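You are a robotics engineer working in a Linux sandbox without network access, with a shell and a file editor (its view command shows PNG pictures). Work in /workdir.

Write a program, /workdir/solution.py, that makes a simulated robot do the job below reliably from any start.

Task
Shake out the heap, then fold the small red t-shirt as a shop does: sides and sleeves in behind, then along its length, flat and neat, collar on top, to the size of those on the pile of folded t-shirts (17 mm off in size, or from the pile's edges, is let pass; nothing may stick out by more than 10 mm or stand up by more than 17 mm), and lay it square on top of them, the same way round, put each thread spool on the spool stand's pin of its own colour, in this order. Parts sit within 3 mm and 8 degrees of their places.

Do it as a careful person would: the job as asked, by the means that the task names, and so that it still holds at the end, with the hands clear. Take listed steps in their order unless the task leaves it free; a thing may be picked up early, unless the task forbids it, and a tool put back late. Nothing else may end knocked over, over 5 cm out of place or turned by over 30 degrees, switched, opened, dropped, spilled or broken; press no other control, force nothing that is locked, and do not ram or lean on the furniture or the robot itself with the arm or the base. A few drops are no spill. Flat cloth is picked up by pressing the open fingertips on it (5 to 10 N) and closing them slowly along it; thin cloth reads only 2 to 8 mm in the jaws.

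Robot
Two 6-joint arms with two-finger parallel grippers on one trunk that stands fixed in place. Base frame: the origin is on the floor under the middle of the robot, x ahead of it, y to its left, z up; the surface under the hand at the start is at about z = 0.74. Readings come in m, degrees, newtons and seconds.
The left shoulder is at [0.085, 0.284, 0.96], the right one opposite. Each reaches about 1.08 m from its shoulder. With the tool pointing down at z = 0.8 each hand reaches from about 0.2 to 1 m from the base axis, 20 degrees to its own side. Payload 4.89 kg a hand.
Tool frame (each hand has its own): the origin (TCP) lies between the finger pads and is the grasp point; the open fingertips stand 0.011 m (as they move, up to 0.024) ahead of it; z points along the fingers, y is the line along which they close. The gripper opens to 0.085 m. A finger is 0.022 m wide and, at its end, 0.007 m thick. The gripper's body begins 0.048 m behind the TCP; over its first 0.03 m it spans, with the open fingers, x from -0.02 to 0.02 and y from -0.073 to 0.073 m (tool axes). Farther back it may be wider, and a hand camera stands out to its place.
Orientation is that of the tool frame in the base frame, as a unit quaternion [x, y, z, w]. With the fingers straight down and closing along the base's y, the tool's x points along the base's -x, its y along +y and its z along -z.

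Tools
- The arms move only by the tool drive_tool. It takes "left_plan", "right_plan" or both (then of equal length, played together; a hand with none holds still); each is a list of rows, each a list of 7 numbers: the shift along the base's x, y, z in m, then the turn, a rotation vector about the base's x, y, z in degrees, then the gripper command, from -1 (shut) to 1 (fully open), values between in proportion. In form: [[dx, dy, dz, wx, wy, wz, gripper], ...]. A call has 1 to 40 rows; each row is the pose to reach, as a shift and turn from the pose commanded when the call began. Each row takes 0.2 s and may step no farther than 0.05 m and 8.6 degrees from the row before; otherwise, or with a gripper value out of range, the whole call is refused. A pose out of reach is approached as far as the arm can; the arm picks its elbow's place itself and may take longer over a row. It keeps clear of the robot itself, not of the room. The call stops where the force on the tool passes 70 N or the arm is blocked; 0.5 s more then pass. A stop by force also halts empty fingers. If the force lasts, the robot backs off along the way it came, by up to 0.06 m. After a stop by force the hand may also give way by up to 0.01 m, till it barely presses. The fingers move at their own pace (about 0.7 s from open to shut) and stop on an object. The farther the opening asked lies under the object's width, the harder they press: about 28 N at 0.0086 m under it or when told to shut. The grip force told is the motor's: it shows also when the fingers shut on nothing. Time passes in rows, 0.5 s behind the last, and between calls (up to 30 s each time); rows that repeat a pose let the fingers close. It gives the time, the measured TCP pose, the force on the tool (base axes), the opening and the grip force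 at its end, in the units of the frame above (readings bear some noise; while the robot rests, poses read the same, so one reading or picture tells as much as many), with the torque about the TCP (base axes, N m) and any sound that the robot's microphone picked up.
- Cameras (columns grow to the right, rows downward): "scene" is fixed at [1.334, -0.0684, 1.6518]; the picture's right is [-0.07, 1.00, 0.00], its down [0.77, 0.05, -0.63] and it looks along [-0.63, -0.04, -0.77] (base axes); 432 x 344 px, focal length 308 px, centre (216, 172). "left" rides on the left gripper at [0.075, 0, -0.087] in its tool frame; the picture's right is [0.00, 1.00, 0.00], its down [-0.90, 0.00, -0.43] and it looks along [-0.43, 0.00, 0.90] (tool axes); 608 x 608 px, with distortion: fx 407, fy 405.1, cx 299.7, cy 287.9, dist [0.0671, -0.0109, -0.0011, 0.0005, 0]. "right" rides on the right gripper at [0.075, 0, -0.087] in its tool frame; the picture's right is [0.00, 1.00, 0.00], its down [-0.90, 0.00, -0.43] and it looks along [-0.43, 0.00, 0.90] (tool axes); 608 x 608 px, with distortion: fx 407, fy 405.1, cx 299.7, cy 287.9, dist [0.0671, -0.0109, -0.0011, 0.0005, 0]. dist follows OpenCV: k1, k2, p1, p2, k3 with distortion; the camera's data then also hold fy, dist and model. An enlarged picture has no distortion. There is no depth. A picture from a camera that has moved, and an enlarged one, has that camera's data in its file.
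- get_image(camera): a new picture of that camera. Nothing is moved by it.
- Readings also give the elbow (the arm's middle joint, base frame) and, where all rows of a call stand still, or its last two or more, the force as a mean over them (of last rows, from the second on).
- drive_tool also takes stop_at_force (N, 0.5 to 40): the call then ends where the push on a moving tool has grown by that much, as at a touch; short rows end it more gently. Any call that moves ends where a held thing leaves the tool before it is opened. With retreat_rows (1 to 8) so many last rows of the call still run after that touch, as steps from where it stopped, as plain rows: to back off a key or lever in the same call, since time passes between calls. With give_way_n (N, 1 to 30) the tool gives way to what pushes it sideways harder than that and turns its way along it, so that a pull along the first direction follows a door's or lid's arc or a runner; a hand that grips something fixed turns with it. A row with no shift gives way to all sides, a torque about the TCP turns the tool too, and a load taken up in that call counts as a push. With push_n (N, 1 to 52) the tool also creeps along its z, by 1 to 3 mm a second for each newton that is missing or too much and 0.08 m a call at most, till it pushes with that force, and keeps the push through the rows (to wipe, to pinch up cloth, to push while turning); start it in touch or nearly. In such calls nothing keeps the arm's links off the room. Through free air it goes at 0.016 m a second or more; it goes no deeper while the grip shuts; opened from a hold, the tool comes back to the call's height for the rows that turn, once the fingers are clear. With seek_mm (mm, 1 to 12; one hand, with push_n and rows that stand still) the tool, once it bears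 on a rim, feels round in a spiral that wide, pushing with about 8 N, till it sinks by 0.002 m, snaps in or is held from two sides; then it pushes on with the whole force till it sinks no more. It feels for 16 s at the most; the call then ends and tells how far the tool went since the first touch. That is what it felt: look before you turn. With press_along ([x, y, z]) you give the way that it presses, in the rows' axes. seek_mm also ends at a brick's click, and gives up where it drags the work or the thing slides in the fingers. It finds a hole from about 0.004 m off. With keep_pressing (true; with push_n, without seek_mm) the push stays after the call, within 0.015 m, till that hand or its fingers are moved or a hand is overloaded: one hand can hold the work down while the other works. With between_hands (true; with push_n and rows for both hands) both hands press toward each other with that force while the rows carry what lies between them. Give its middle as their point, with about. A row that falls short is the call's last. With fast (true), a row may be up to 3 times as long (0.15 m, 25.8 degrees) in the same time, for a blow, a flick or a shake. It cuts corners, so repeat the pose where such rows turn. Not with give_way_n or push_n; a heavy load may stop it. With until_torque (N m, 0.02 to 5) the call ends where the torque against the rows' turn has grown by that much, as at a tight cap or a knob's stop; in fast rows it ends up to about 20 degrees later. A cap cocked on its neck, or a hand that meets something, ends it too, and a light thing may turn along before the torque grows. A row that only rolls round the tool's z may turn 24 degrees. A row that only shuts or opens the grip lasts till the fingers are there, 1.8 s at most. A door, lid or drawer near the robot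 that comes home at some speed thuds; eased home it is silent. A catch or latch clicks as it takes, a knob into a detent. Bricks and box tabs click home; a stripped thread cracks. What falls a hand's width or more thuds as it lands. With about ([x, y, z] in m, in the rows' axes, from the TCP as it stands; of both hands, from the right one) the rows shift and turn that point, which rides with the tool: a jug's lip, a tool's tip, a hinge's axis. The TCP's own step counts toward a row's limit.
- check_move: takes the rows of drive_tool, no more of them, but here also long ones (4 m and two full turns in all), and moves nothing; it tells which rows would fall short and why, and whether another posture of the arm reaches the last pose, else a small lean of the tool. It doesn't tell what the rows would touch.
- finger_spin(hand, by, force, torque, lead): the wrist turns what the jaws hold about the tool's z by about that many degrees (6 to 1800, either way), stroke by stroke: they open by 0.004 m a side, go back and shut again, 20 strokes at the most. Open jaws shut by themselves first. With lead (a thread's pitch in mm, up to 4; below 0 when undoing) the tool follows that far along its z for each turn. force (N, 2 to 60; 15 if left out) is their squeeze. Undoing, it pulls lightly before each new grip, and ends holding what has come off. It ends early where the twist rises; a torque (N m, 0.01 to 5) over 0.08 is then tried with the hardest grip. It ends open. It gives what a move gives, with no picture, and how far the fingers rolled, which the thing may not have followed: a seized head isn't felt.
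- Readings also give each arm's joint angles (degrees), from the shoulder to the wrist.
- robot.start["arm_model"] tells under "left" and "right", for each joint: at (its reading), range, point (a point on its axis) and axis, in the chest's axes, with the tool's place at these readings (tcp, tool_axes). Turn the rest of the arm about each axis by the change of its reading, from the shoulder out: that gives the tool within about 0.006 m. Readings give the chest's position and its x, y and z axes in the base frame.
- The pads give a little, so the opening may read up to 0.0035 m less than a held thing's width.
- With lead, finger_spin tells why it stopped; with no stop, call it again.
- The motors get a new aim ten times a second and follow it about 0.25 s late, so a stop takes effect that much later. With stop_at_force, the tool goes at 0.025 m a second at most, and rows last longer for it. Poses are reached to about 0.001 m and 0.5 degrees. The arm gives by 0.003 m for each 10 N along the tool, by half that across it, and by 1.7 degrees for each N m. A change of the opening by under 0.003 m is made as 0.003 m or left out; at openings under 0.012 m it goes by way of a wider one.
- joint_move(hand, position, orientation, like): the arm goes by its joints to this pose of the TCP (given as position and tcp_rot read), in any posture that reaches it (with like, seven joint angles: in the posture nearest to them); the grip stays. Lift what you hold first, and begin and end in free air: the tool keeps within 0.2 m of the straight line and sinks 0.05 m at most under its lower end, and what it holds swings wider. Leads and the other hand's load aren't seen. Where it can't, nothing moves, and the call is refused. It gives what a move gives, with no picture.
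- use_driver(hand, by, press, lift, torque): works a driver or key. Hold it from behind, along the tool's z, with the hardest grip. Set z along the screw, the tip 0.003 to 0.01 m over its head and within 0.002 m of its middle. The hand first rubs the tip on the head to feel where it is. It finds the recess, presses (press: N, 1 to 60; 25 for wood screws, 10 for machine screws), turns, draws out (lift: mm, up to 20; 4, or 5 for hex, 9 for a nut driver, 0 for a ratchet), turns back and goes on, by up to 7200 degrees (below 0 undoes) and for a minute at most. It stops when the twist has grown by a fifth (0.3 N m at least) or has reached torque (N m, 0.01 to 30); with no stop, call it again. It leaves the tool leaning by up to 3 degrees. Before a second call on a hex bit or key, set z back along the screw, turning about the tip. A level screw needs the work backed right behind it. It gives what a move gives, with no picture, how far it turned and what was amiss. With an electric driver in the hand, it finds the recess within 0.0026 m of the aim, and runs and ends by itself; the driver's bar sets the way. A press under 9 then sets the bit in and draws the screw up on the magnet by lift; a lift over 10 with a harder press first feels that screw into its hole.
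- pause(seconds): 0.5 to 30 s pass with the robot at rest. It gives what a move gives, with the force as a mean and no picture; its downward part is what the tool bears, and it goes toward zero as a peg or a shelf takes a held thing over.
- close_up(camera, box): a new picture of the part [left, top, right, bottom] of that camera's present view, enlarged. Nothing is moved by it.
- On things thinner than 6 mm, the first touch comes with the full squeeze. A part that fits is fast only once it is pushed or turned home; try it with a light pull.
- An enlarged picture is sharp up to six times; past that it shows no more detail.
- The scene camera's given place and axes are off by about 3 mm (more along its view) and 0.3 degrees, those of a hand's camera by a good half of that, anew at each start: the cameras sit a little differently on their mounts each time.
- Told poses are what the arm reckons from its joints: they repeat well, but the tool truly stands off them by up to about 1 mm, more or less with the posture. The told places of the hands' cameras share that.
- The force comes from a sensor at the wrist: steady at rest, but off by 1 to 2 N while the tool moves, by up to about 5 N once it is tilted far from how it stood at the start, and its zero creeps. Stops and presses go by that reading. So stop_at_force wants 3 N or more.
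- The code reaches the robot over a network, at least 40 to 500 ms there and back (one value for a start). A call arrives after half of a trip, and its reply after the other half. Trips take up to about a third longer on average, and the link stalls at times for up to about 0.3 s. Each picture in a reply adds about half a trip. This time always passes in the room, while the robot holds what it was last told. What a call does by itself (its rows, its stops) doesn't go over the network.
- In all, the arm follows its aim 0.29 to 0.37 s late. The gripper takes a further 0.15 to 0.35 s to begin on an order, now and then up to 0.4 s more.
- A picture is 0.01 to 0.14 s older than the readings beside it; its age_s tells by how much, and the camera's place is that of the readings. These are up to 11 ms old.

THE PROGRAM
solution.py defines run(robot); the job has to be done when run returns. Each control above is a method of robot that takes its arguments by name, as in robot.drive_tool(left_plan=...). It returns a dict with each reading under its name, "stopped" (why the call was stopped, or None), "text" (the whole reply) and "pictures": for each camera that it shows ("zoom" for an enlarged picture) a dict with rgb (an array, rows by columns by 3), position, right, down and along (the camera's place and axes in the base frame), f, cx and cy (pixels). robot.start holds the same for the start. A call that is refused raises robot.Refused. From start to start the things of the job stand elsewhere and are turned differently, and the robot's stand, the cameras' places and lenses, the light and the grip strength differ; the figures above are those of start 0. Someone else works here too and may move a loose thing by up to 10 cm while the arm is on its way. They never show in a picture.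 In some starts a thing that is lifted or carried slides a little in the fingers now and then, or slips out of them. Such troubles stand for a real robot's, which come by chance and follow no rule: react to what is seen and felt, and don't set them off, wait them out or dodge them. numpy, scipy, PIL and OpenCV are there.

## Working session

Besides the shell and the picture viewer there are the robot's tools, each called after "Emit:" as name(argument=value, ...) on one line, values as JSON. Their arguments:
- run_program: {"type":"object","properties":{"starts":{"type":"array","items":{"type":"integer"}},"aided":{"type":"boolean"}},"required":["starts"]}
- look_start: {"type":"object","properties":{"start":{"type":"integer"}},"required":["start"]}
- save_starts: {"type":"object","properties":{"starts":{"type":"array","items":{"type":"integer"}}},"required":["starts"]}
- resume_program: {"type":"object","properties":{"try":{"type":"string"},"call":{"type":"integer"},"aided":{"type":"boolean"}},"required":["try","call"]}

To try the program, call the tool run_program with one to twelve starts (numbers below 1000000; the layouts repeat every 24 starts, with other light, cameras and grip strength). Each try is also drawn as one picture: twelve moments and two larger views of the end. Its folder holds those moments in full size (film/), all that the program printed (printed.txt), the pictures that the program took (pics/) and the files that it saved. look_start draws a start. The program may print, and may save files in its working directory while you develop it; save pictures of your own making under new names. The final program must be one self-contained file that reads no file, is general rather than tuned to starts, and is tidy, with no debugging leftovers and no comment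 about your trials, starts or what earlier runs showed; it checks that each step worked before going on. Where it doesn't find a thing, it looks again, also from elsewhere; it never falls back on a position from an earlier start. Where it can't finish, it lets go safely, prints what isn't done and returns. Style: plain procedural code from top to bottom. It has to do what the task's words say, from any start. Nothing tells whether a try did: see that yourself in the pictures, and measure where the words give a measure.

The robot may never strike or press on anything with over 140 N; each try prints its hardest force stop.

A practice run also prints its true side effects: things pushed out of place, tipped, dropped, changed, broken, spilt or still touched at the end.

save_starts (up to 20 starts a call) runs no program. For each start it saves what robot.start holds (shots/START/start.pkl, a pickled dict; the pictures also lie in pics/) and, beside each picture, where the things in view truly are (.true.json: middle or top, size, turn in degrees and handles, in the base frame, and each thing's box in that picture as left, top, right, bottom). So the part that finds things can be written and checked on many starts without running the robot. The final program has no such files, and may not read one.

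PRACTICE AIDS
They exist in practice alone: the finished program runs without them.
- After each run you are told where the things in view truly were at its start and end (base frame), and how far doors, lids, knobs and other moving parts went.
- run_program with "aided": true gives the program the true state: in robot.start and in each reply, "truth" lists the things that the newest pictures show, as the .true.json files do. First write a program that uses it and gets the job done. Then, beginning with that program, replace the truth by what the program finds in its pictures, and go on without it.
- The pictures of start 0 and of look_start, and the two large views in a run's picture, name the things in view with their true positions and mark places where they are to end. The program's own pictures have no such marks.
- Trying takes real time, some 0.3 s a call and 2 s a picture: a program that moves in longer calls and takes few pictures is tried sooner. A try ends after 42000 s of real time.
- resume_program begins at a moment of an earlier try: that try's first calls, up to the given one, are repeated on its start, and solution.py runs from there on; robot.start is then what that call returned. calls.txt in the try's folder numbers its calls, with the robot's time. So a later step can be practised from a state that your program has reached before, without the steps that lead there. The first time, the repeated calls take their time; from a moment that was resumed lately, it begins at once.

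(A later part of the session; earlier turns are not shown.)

Emit:
run_program(starts=[0,1,2,3,4,5,7,8,9,10,13,20], aided=true)

```text
start 0: the program crashed; ended at 169 s after 96 calls; force stops 0; side effects: none; picture: runs/013_start0/film.png
truly, at the start (base frame, m): small red t-shirt middle [0.994, -0.391, 0.772], its own corners (two of the hem, then the upper outer ends) [[0.917, -0.371, 0.741], [0.988, -0.386, 0.741], [1.011, -0.5, 0.741], [0.964, -0.301, 0.741]], the middle of its top edge [1.067, -0.438, 0.745], 21% lying open; red thread spool middle [0.55, 0.305, 0.767], turned 8.0 degrees; orange thread spool middle [0.67, 0.172, 0.752], turned 2.0 degrees; yellow thread spool middle [0.623, 0.346, 0.767], turned 90.0 degrees; green thread spool middle [0.582, 0.228, 0.767], turned 85.0 degrees; blue thread spool middle [0.568, 0.346, 0.767], turned 90.0 degrees; purple thread spool middle [0.677, 0.346, 0.767], turned 90.0 degrees; black thread spool middle [0.623, 0.29, 0.767], turned 90.0 degrees; grey sewing board middle [0.705, 0.29, 0.744], turned -90.0 degrees; spool stand middle [0.797, 0.29, 0.77], turned -90.0 degrees
truly, at the end (base frame, m): small red t-shirt middle [0.897, -0.124, 0.761], its own corners (two of the hem, then the upper outer ends) [[0.868, -0.251, 0.742], [0.908, -0.191, 0.748], [1.003, -0.216, 0.742], [0.867, 0.036, 0.752]], the middle of its top edge [0.982, -0.114, 0.745], 30% lying open; red thread spool middle [0.55, 0.305, 0.767], turned 8.0 degrees; orange thread spool middle [0.67, 0.172, 0.752], turned 2.0 degrees; yellow thread spool middle [0.623, 0.346, 0.767], turned 90.0 degrees; green thread spool middle [0.582, 0.228, 0.767], turned 85.0 degrees; blue thread spool middle [0.568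, 0.346, 0.767], turned 90.0 degrees; purple thread spool middle [0.677, 0.346, 0.767], turned 90.0 degrees; black thread spool middle [0.623, 0.29, 0.767], turned 90.0 degrees; grey sewing board middle [0.705, 0.29, 0.744], turned -90.0 degrees
Traceback (most recent call last):
  File "solution.py", line 1299, in run
    shirt = spread(room, look_at_shirt(room, room["heap"], 0.40))
  File "solution.py", line 682, in spread
    raise Stuck("the shirt could not be spread out")
<run_path>.Stuck: the shirt could not be spread out

start 1: the program ran to its end; ended at 486 s after 186 calls; force stops 0; side effects: none; picture: runs/013_start1/film.png
truly, at the start (base frame, m): small red t-shirt middle [0.898, -0.492, 0.772], its own corners (two of the hem, then the upper outer ends) [[0.82, -0.473, 0.741], [0.892, -0.487, 0.741], [0.916, -0.601, 0.741], [0.867, -0.402, 0.741]], the middle of its top edge [0.971, -0.538, 0.745], 21% lying open; red thread spool middle [0.468, 0.19, 0.767], turned 90.0 degrees; orange thread spool middle [0.621, 0.071, 0.758], turned -118.0 degrees; yellow thread spool middle [0.495, 0.262, 0.767], turned -133.0 degrees; green thread spool middle [0.449, 0.131, 0.767], turned 104.0 degrees; blue thread spool middle [0.445, 0.26, 0.767], turned -49.0 degrees; purple thread spool middle [0.577, 0.246, 0.767], turned 90.0 degrees; black thread spool middle [0.512, 0.16, 0.767], turned 68.0 degrees; spool stand middle [0.697, 0.19, 0.77], turned -90.0 degrees; grey sewing board middle [0.605, 0.19, 0.744], turned -90.0 degrees; folded t-shirt middle [0.537, -0.536, 0.771], turned -103.0 degrees; folded t-shirt middle [0.547, -0.537, 0.75], turned -105.0 degrees
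truly, at the end (base frame, m): small red t-shirt middle [0.527, -0.218, 0.748], its own corners (two of the hem, then the upper outer ends) [[0.437, 0.04, 0.755], [0.631, -0.085, 0.742], [0.601, -0.421, 0.746], [0.643, -0.195, 0.741]], the middle of its top edge [0.476, -0.389, 0.747], 52% lying open; red thread spool middle [0.468, 0.19, 0.767], turned 90.0 degrees; orange thread spool middle [0.621, 0.071, 0.758], turned -118.0 degrees; yellow thread spool middle [0.495, 0.262, 0.767], turned -133.0 degrees; green thread spool middle [0.449, 0.131, 0.767], turned 104.0 degrees; blue thread spool middle [0.445, 0.26, 0.767], turned -49.0 degrees; purple thread spool middle [0.577, 0.246, 0.767], turned 90.0 degrees; black thread spool middle [0.512, 0.16, 0.767], turned 68.0 degrees; grey sewing board middle [0.605, 0.19, 0.744], turned -90.0 degrees; spool stand middle [0.697, 0.19, 0.77], turned -90.0 degrees

start 2: the program ran to its end; ended at 399 s after 176 calls; force stops 0; side effects: none; picture: runs/013_start2/film.png
truly, at the start (base frame, m): small red t-shirt middle [0.798, -0.351, 0.772], its own corners (two of the hem, then the upper outer ends) [[0.724, -0.322, 0.741], [0.794, -0.345, 0.741], [0.803, -0.461, 0.741], [0.78, -0.258, 0.741]], the middle of its top edge [0.866, -0.406, 0.745], 20% lying open; red thread spool middle [0.346, 0.407, 0.767], turned -92.0 degrees; orange thread spool middle [0.477, 0.334, 0.767], turned 90.0 degrees; yellow thread spool middle [0.423, 0.446, 0.767], turned 90.0 degrees; green thread spool middle [0.311, 0.328, 0.752], turned -89.0 degrees; blue thread spool middle [0.345, 0.495, 0.752], turned 12.0 degrees; purple thread spool middle [0.477, 0.446, 0.767], turned 90.0 degrees;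 black thread spool middle [0.455, 0.378, 0.767], turned 111.0 degrees; spool stand middle [0.597, 0.39, 0.77], turned -90.0 degrees; grey sewing board middle [0.505, 0.39, 0.744], turned -90.0 degrees
truly, at the end (base frame, m): small red t-shirt middle [0.407, 0.0, 0.754], its own corners (two of the hem, then the upper outer ends) [[0.572, 0.002, 0.748], [0.411, -0.203, 0.742], [0.383, -0.208, 0.76], [0.378, 0.211, 0.75]], the middle of its top edge [0.461, 0.038, 0.746], 40% lying open; red thread spool middle [0.346, 0.407, 0.767], turned -92.0 degrees; orange thread spool middle [0.477, 0.334, 0.767], turned 90.0 degrees; yellow thread spool middle [0.423, 0.446, 0.767], turned 90.0 degrees; green thread spool middle [0.311, 0.328, 0.752], turned -89.0 degrees; blue thread spool middle [0.345, 0.495, 0.752], turned 12.0 degrees; purple thread spool middle [0.477, 0.446, 0.767], turned 90.0 degrees; black thread spool middle [0.455, 0.378, 0.767], turned 111.0 degrees; grey sewing board middle [0.505, 0.39, 0.744], turned -90.0 degrees; spool stand middle [0.597, 0.39, 0.77], turned -90.0 degrees

start 3: the program crashed; ended at 162 s after 96 calls; force stops 0; side effects: none; picture: runs/013_start3/film.png
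truly, at the start (base frame, m): small red t-shirt middle [1.033, -0.452, 0.772], its own corners (two of the hem, then the upper outer ends) [[0.956, -0.433, 0.741], [1.027, -0.447, 0.741], [1.051, -0.561, 0.741], [1.003, -0.362, 0.741]], the middle of its top edge [1.106, -0.498, 0.745], 20% lying open; red thread spool middle [0.618, 0.34, 0.767], turned 90.0 degrees; orange thread spool middle [0.7, 0.211, 0.758], turned -24.0 degrees; yellow thread spool middle [0.687, 0.417, 0.767], turned -72.0 degrees; green thread spool middle [0.578, 0.25, 0.758], turned -122.0 degrees; blue thread spool middle [0.618, 0.396, 0.767], turned 90.0 degrees; purple thread spool middle [0.727, 0.396, 0.767], turned 90.0 degrees; black thread spool middle [0.673, 0.34, 0.767], turned 90.0 degrees; grey sewing board middle [0.755, 0.34, 0.744], turned -90.0 degrees; spool stand middle [0.847, 0.34, 0.77], turned -90.0 degrees; folded t-shirt middle [0.771, -0.403, 0.771], turned -81.0 degrees; folded t-shirt middle [0.782, -0.391, 0.75], turned -83.0 degrees
truly, at the end (base frame, m): small red t-shirt middle [0.899, -0.074, 0.761], its own corners (two of the hem, then the upper outer ends) [[0.868, -0.201, 0.742], [0.907, -0.141, 0.747], [1.007, -0.165, 0.742], [0.873, 0.088, 0.751]], the middle of its top edge [0.985, -0.064, 0.747], 30% lying open; red thread spool middle [0.618, 0.34, 0.767], turned 90.0 degrees; orange thread spool middle [0.7, 0.211, 0.758], turned -24.0 degrees; yellow thread spool middle [0.687, 0.417, 0.767], turned -72.0 degrees; green thread spool middle [0.578, 0.25, 0.758], turned -122.0 degrees; blue thread spool middle [0.618, 0.396, 0.767], turned 90.0 degrees; purple thread spool middle [0.727, 0.396, 0.767], turned 90.0 degrees; black thread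 spool middle [0.673, 0.34, 0.767], turned 90.0 degrees; folded t-shirt middle [0.771, -0.403, 0.771], turned -81.0 degrees; folded t-shirt middle [0.782, -0.391, 0.75], turned -83.0 degrees; grey sewing board middle [0.755, 0.34, 0.744], turned -90.0 degrees
Traceback (most recent call last):
  File "solution.py", line 1299, in run
    shirt = spread(room, look_at_shirt(room, room["heap"], 0.40))
  File "solution.py", line 682, in spread
    raise Stuck("the shirt could not be spread out")
<run_path>.Stuck: the shirt could not be spread out

start 4: the program ran to its end; ended at 415 s after 168 calls; force stops 0; side effects: none; picture: runs/013_start4/film.png
truly, at the start (base frame, m): small red t-shirt middle [0.877, -0.44, 0.772], its own corners (two of the hem, then the upper outer ends) [[0.798, -0.43, 0.741], [0.871, -0.436, 0.741], [0.907, -0.547, 0.741], [0.837, -0.354, 0.741]], the middle of its top edge [0.955, -0.478, 0.745], 21% lying open; red thread spool middle [0.449, 0.214, 0.767], turned 82.0 degrees; orange thread spool middle [0.523, 0.13, 0.758], turned 138.0 degrees; yellow thread spool middle [0.523, 0.361, 0.752], turned -173.0 degrees; green thread spool middle [0.448, 0.169, 0.767], turned 11.0 degrees; blue thread spool middle [0.489, 0.345, 0.752], turned 171.0 degrees; purple thread spool middle [0.577, 0.296, 0.767], turned 90.0 degrees; black thread spool middle [0.507, 0.205, 0.767], turned 9.0 degrees; grey sewing board middle [0.605, 0.24, 0.744], turned -90.0 degrees; spool stand middle [0.697, 0.24, 0.77], turned -90.0 degrees; folded t-shirt middle [0.559, -0.503, 0.771], turned -100.0 degrees; folded t-shirt middle [0.569, -0.506, 0.75], turned -102.0 degrees
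truly, at the end (base frame, m): small red t-shirt middle [0.611, -0.155, 0.744], its own corners (two of the hem, then the upper outer ends) [[0.837, -0.002, 0.754], [0.84, -0.31, 0.742], [0.469, -0.323, 0.744], [0.474, 0.017, 0.758]], the middle of its top edge [0.414, -0.162, 0.742], 92% lying open; red thread spool middle [0.449, 0.214, 0.767], turned 82.0 degrees; orange thread spool middle [0.523, 0.13, 0.758], turned 138.0 degrees; yellow thread spool middle [0.523, 0.361, 0.752], turned -173.0 degrees; green thread spool middle [0.448, 0.169, 0.767], turned 11.0 degrees; blue thread spool middle [0.489, 0.345, 0.752], turned 171.0 degrees; purple thread spool middle [0.577, 0.296, 0.767], turned 90.0 degrees; black thread spool middle [0.507, 0.205, 0.767], turned 9.0 degrees; grey sewing board middle [0.605, 0.24, 0.744], turned -90.0 degrees; spool stand middle [0.697, 0.24, 0.77], turned -90.0 degrees

start 5: the program ran to its end; ended at 417 s after 178 calls; force stops 0; side effects: none; picture: runs/013_start5/film.png
truly, at the start (base frame, m): small red t-shirt middle [0.797, -0.331, 0.772], its own corners (two of the hem, then the upper outer ends) [[0.72, -0.311, 0.741], [0.791, -0.326, 0.741], [0.814, -0.44, 0.741], [0.767, -0.241, 0.741]], the middle of its top edge [0.87, -0.378, 0.745], 21% lying open; red thread spool middle [0.341, 0.349, 0.767], turned 38.0 degrees; orange thread spool middle [0.475, 0.268, 0.752], turned -11.0 degrees; yellow thread spool middle [0.423, 0.446, 0.767], turned 90.0 degrees; green thread spool middle [0.316, 0.28, 0.752], turned 130.0 degrees; blue thread spool middle [0.345, 0.465, 0.767], turned -18.0 degrees; purple thread spool middle [0.477, 0.446, 0.767], turned 90.0 degrees; black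 thread spool middle [0.423, 0.39, 0.767], turned 90.0 degrees; spool stand middle [0.597, 0.39, 0.77], turned -90.0 degrees; grey sewing board middle [0.505, 0.39, 0.744], turned -90.0 degrees; folded t-shirt middle [0.52, -0.34, 0.771], turned -81.0 degrees; folded t-shirt middle [0.531, -0.329, 0.75], turned -84.0 degrees
truly, at the end (base frame, m): small red t-shirt middle [0.499, 0.061, 0.751], its own corners (two of the hem, then the upper outer ends) [[0.485, 0.074, 0.753], [0.374, -0.142, 0.744], [0.653, -0.06, 0.741], [0.552, 0.201, 0.768]], the middle of its top edge [0.596, 0.142, 0.75], 59% lying open; red thread spool middle [0.341, 0.349, 0.767], turned 38.0 degrees; orange thread spool middle [0.475, 0.268, 0.752], turned -11.0 degrees; yellow thread spool middle [0.423, 0.446, 0.767], turned 90.0 degrees; green thread spool middle [0.316, 0.28, 0.752], turned 130.0 degrees; blue thread spool middle [0.345, 0.465, 0.767], turned -18.0 degrees; purple thread spool middle [0.477, 0.446, 0.767], turned 90.0 degrees; black thread spool middle [0.423, 0.39, 0.767], turned 90.0 degrees; grey sewing board middle [0.505, 0.39, 0.744], turned -90.0 degrees; spool stand middle [0.597, 0.39, 0.77], turned -90.0 degrees

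start 7: the program ran to its end; ended at 410 s after 178 calls; force stops 0; side effects: none; picture: runs/013_start7/film.png
truly, at the start (base frame, m): small red t-shirt middle [0.772, -0.478, 0.772], its own corners (two of the hem, then the upper outer ends) [[0.693, -0.472, 0.741], [0.766, -0.474, 0.741], [0.808, -0.583, 0.741], [0.728, -0.395, 0.741]], the middle of its top edge [0.852, -0.512, 0.745], 21% lying open; red thread spool middle [0.385, 0.273, 0.767], turned -91.0 degrees; orange thread spool middle [0.554, 0.161, 0.758], turned -13.0 degrees; yellow thread spool middle [0.423, 0.346, 0.767], turned 90.0 degrees; green thread spool middle [0.377, 0.17, 0.752], turned -173.0 degrees; blue thread spool middle [0.346, 0.346, 0.767], turned -46.0 degrees; purple thread spool middle [0.477, 0.405, 0.752], turned 3.0 degrees; black thread spool middle [0.439, 0.275, 0.767], turned 169.0 degrees; spool stand middle [0.597, 0.29, 0.77], turned -90.0 degrees; grey sewing board middle [0.505, 0.29, 0.744], turned -90.0 degrees
truly, at the end (base frame, m): small red t-shirt middle [0.505, -0.145, 0.747], its own corners (two of the hem, then the upper outer ends) [[0.374, 0.058, 0.744], [0.422, -0.218, 0.749], [0.57, -0.333, 0.741], [0.657, 0.019, 0.747]], the middle of its top edge [0.641, -0.211, 0.742], 68% lying open; red thread spool middle [0.385, 0.273, 0.767], turned -91.0 degrees; orange thread spool middle [0.554, 0.161, 0.758], turned -13.0 degrees; yellow thread spool middle [0.423, 0.346, 0.767], turned 90.0 degrees; green thread spool middle [0.377, 0.17, 0.752], turned -173.0 degrees; blue thread spool middle [0.346, 0.346, 0.767], turned -46.0 degrees; purple thread spool middle [0.477, 0.405, 0.752], turned 3.0 degrees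; black thread spool middle [0.439, 0.275, 0.767], turned 169.0 degrees; grey sewing board middle [0.505, 0.29, 0.744], turned -90.0 degrees; spool stand middle [0.597, 0.29, 0.77], turned -90.0 degrees

start 8: the program crashed; ended at 193 s after 96 calls; force stops 0; side effects: none; picture: runs/013_start8/film.png
truly, at the start (base frame, m): small red t-shirt middle [1.026, -0.41, 0.772], its own corners (two of the hem, then the upper outer ends) [[0.951, -0.437, 0.741], [1.019, -0.409, 0.741], [1.101, -0.491, 0.741], [0.952, -0.351, 0.741]], the middle of its top edge [1.113, -0.409, 0.745], 20% lying open; red thread spool middle [0.546, 0.28, 0.767], turned 31.0 degrees; orange thread spool middle [0.682, 0.164, 0.758], turned -25.0 degrees; yellow thread spool middle [0.632, 0.368, 0.767], turned -9.0 degrees; green thread spool middle [0.541, 0.213, 0.767], turned 66.0 degrees; blue thread spool middle [0.564, 0.333, 0.767], turned 93.0 degrees; purple thread spool middle [0.677, 0.346, 0.767], turned 90.0 degrees; black thread spool middle [0.622, 0.269, 0.767], turned 128.0 degrees; grey sewing board middle [0.705, 0.29, 0.744], turned -90.0 degrees; spool stand middle [0.797, 0.29, 0.77], turned -90.0 degrees; folded t-shirt middle [0.666, -0.422, 0.771], turned -107.0 degrees; folded t-shirt middle [0.675, -0.421, 0.75], turned -109.0 degrees
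truly, at the end (base frame, m): small red t-shirt middle [0.898, -0.134, 0.761], its own corners (two of the hem, then the upper outer ends) [[0.874, -0.271, 0.742], [0.917, -0.211, 0.745], [1.02, -0.208, 0.741], [0.811, 0.016, 0.754]], the middle of its top edge [0.986, -0.108, 0.747], 32% lying open; red thread spool middle [0.546, 0.28, 0.767], turned 31.0 degrees; orange thread spool middle [0.682, 0.164, 0.758], turned -25.0 degrees; yellow thread spool middle [0.632, 0.368, 0.767], turned -9.0 degrees; green thread spool middle [0.541, 0.213, 0.767], turned 66.0 degrees; blue thread spool middle [0.564, 0.333, 0.767], turned 93.0 degrees; purple thread spool middle [0.677, 0.346, 0.767], turned 90.0 degrees; black thread spool middle [0.622, 0.269, 0.767], turned 128.0 degrees; grey sewing board middle [0.705, 0.29, 0.744], turned -90.0 degrees; folded t-shirt middle [0.666, -0.422, 0.771], turned -107.0 degrees
Traceback (most recent call last):
  File "solution.py", line 1299, in run
    shirt = spread(room, look_at_shirt(room, room["heap"], 0.40))
  File "solution.py", line 682, in spread
    raise Stuck("the shirt could not be spread out")
<run_path>.Stuck: the shirt could not be spread out

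start 9: the program ran to its end; ended at 423 s after 184 calls; force stops 0; side effects: none; picture: runs/013_start9/film.png
truly, at the start (base frame, m): small red t-shirt middle [0.846, -0.639, 0.772], its own corners (two of the hem, then the upper outer ends) [[0.767, -0.635, 0.741], [0.84, -0.635, 0.741], [0.884, -0.743, 0.741], [0.8, -0.557, 0.741]], the middle of its top edge [0.927, -0.671, 0.745], 21% lying open; red thread spool middle [0.36, 0.137, 0.752], turned 94.0 degrees; orange thread spool middle [0.579, 0.014, 0.758], turned 126.0 degrees; yellow thread spool middle [0.473, 0.196, 0.767], turned 90.0 degrees; green thread spool middle [0.404, 0.089, 0.767], turned -138.0 degrees; blue thread spool middle [0.415, 0.224, 0.767], turned -48.0 degrees; purple thread spool middle [0.527, 0.196, 0.767], turned 90.0 degrees; black thread spool middle [0.484, 0.112, 0.767], turned -101.0 degrees; grey sewing board middle [0.555, 0.14, 0.744], turned -90.0 degrees; spool stand middle [0.647, 0.14, 0.77], turned -90.0 degrees
truly, at the end (base frame, m): small red t-shirt middle [0.431, -0.298, 0.756], its own corners (two of the hem, then the upper outer ends) [[0.382, -0.042, 0.763], [0.506, -0.277, 0.746], [0.39, -0.444, 0.752], [0.567, -0.314, 0.741]], the middle of its top edge [0.384, -0.443, 0.782], 30% lying open; red thread spool middle [0.36, 0.137, 0.752], turned 94.0 degrees; orange thread spool middle [0.579, 0.014, 0.758], turned 126.0 degrees; yellow thread spool middle [0.473, 0.196, 0.767], turned 90.0 degrees; green thread spool middle [0.404, 0.089, 0.767], turned -138.0 degrees; blue thread spool middle [0.415, 0.224, 0.767], turned -48.0 degrees; purple thread spool middle [0.527, 0.196, 0.767], turned 90.0 degrees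; black thread spool middle [0.484, 0.112, 0.767], turned -101.0 degrees; grey sewing board middle [0.555, 0.14, 0.744], turned -90.0 degrees; spool stand middle [0.647, 0.14, 0.77], turned -90.0 degrees

start 10: the program ran to its end; ended at 404 s after 177 calls; force stops 0; side effects: none; picture: runs/013_start10/film.png
truly, at the start (base frame, m): small red t-shirt middle [0.926, -0.414, 0.772], its own corners (two of the hem, then the upper outer ends) [[0.848, -0.427, 0.741], [0.919, -0.412, 0.741], [0.985, -0.508, 0.741], [0.864, -0.343, 0.741]], the middle of its top edge [1.012, -0.429, 0.745], 21% lying open; red thread spool middle [0.468, 0.34, 0.767], turned 90.0 degrees; orange thread spool middle [0.517, 0.215, 0.758], turned 126.0 degrees; yellow thread spool middle [0.523, 0.455, 0.752], turned -170.0 degrees; green thread spool middle [0.43, 0.222, 0.752], turned -18.0 degrees; blue thread spool middle [0.481, 0.398, 0.767], turned -97.0 degrees; purple thread spool middle [0.577, 0.396, 0.767], turned 90.0 degrees; black thread spool middle [0.514, 0.29, 0.767], turned -142.0 degrees; grey sewing board middle [0.605, 0.34, 0.744], turned -90.0 degrees; spool stand middle [0.697, 0.34, 0.77], turned -90.0 degrees; folded t-shirt middle [0.577, -0.367, 0.771], turned -82.0 degrees; folded t-shirt middle [0.589, -0.357, 0.75], turned -85.0 degrees
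truly, at the end (base frame, m): small red t-shirt middle [0.676, -0.105, 0.746], its own corners (two of the hem, then the upper outer ends) [[0.821, 0.127, 0.747], [0.72, -0.16, 0.756], [0.619, -0.245, 0.767], [0.484, 0.059, 0.745]], the middle of its top edge [0.514, -0.202, 0.742], 73% lying open; red thread spool middle [0.468, 0.34, 0.767], turned 90.0 degrees; orange thread spool middle [0.517, 0.215, 0.758], turned 126.0 degrees; yellow thread spool middle [0.523, 0.455, 0.752], turned -170.0 degrees; green thread spool middle [0.43, 0.222, 0.752], turned -18.0 degrees; blue thread spool middle [0.481, 0.398, 0.767], turned -97.0 degrees; purple thread spool middle [0.577, 0.396, 0.767], turned 90.0 degrees; black thread spool middle [0.514, 0.29, 0.767], turned -142.0 degrees; grey sewing board middle [0.605, 0.34, 0.744], turned -90.0 degrees; spool stand middle [0.697, 0.34, 0.77], turned -90.0 degrees

start 13: the program ran to its end; ended at 379 s after 151 calls; force stops 0; side effects: small tee on the floor; picture: runs/013_start13/film.png
truly, at the start (base frame, m): small red t-shirt middle [0.929, -0.276, 0.772], its own corners (two of the hem, then the upper outer ends) [[0.851, -0.262, 0.741], [0.923, -0.271, 0.741], [0.954, -0.384, 0.741], [0.894, -0.189, 0.741]], the middle of its top edge [1.006, -0.318, 0.745], 21% lying open; red thread spool middle [0.528, 0.39, 0.767], turned 23.0 degrees; orange thread spool middle [0.627, 0.334, 0.767], turned 90.0 degrees; yellow thread spool middle [0.588, 0.466, 0.767], turned 94.0 degrees; green thread spool middle [0.518, 0.334, 0.767], turned 90.0 degrees; blue thread spool middle [0.456, 0.467, 0.752], turned 97.0 degrees; purple thread spool middle [0.627, 0.446, 0.767], turned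 90.0 degrees; black thread spool middle [0.573, 0.39, 0.767], turned 90.0 degrees; grey sewing board middle [0.655, 0.39, 0.744], turned -90.0 degrees; spool stand middle [0.747, 0.39, 0.77], turned -90.0 degrees; folded t-shirt middle [0.655, -0.317, 0.771], turned -119.0 degrees; folded t-shirt middle [0.663, -0.314, 0.75], turned -122.0 degrees
truly, at the end (base frame, m): small red t-shirt middle [0.382, 0.161, 0.022], its own corners (two of the hem, then the upper outer ends) [[0.311, 0.237, 0.007], [0.402, 0.057, 0.002], [0.474, 0.038, 0.017], [0.38, 0.238, 0.007]], the middle of its top edge [0.484, 0.135, 0.002], 31% lying open; red thread spool middle [0.528, 0.39, 0.767], turned 23.0 degrees; orange thread spool middle [0.627, 0.334, 0.767], turned 90.0 degrees; yellow thread spool middle [0.588, 0.466, 0.767], turned 94.0 degrees; green thread spool middle [0.518, 0.334, 0.767], turned 90.0 degrees; blue thread spool middle [0.456, 0.467, 0.752], turned 97.0 degrees; purple thread spool middle [0.627, 0.446, 0.767], turned 90.0 degrees; black thread spool middle [0.573, 0.39, 0.767], turned 90.0 degrees; grey sewing board middle [0.655, 0.39, 0.744], turned -90.0 degrees; spool stand middle [0.747, 0.39, 0.77], turned -90.0 degrees; folded t-shirt middle [0.654, -0.317, 0.771], turned -119.0 degrees

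start 20: the program ran to its end; ended at 402 s after 177 calls; force stops 0; side effects: none; picture: runs/013_start20/film.png
truly, at the start (base frame, m): small red t-shirt middle [0.741, -0.751, 0.772], its own corners (two of the hem, then the upper outer ends) [[0.667, -0.779, 0.741], [0.734, -0.75, 0.741], [0.818, -0.831, 0.741], [0.666, -0.694, 0.741]], the middle of its top edge [0.828, -0.748, 0.745], 21% lying open; red thread spool middle [0.318, 0.04, 0.767], turned 90.0 degrees; orange thread spool middle [0.506, -0.071, 0.758], turned -130.0 degrees; yellow thread spool middle [0.373, 0.096, 0.767], turned 90.0 degrees; green thread spool middle [0.291, -0.012, 0.767], turned 158.0 degrees; blue thread spool middle [0.311, 0.109, 0.767], turned -151.0 degrees; purple thread spool middle [0.427, 0.096, 0.767], turned 90.0 degrees; black thread spool middle [0.407, 0.048, 0.767], turned -8.0 degrees; spool stand middle [0.547, 0.04, 0.77], turned -90.0 degrees; grey sewing board middle [0.455, 0.04, 0.744], turned -90.0 degrees; folded t-shirt middle [0.39, -0.686, 0.771], turned -76.0 degrees; folded t-shirt middle [0.4, -0.673, 0.75], turned -79.0 degrees
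truly, at the end (base frame, m): small red t-shirt middle [0.533, -0.308, 0.755], its own corners (two of the hem, then the upper outer ends) [[0.426, -0.277, 0.743], [0.432, -0.456, 0.742], [0.624, -0.456, 0.743], [0.598, -0.161, 0.768]], the middle of its top edge [0.588, -0.26, 0.741], 54% lying open; red thread spool middle [0.318, 0.04, 0.767], turned 90.0 degrees; orange thread spool middle [0.506, -0.071, 0.758], turned -130.0 degrees; yellow thread spool middle [0.373, 0.096, 0.767], turned 90.0 degrees; green thread spool middle [0.291, -0.012, 0.767], turned 158.0 degrees; blue thread spool middle [0.311, 0.109, 0.767], turned -151.0 degrees; purple thread spool middle [0.427, 0.096, 0.767], turned 90.0 degrees; black thread spool middle [0.407, 0.048, 0.767], turned -8.0 degrees; grey sewing board middle [0.455, 0.04, 0.744], turned -90.0 degrees; spool stand middle [0.547, 0.04, 0.77], turned -90.0 degrees
```

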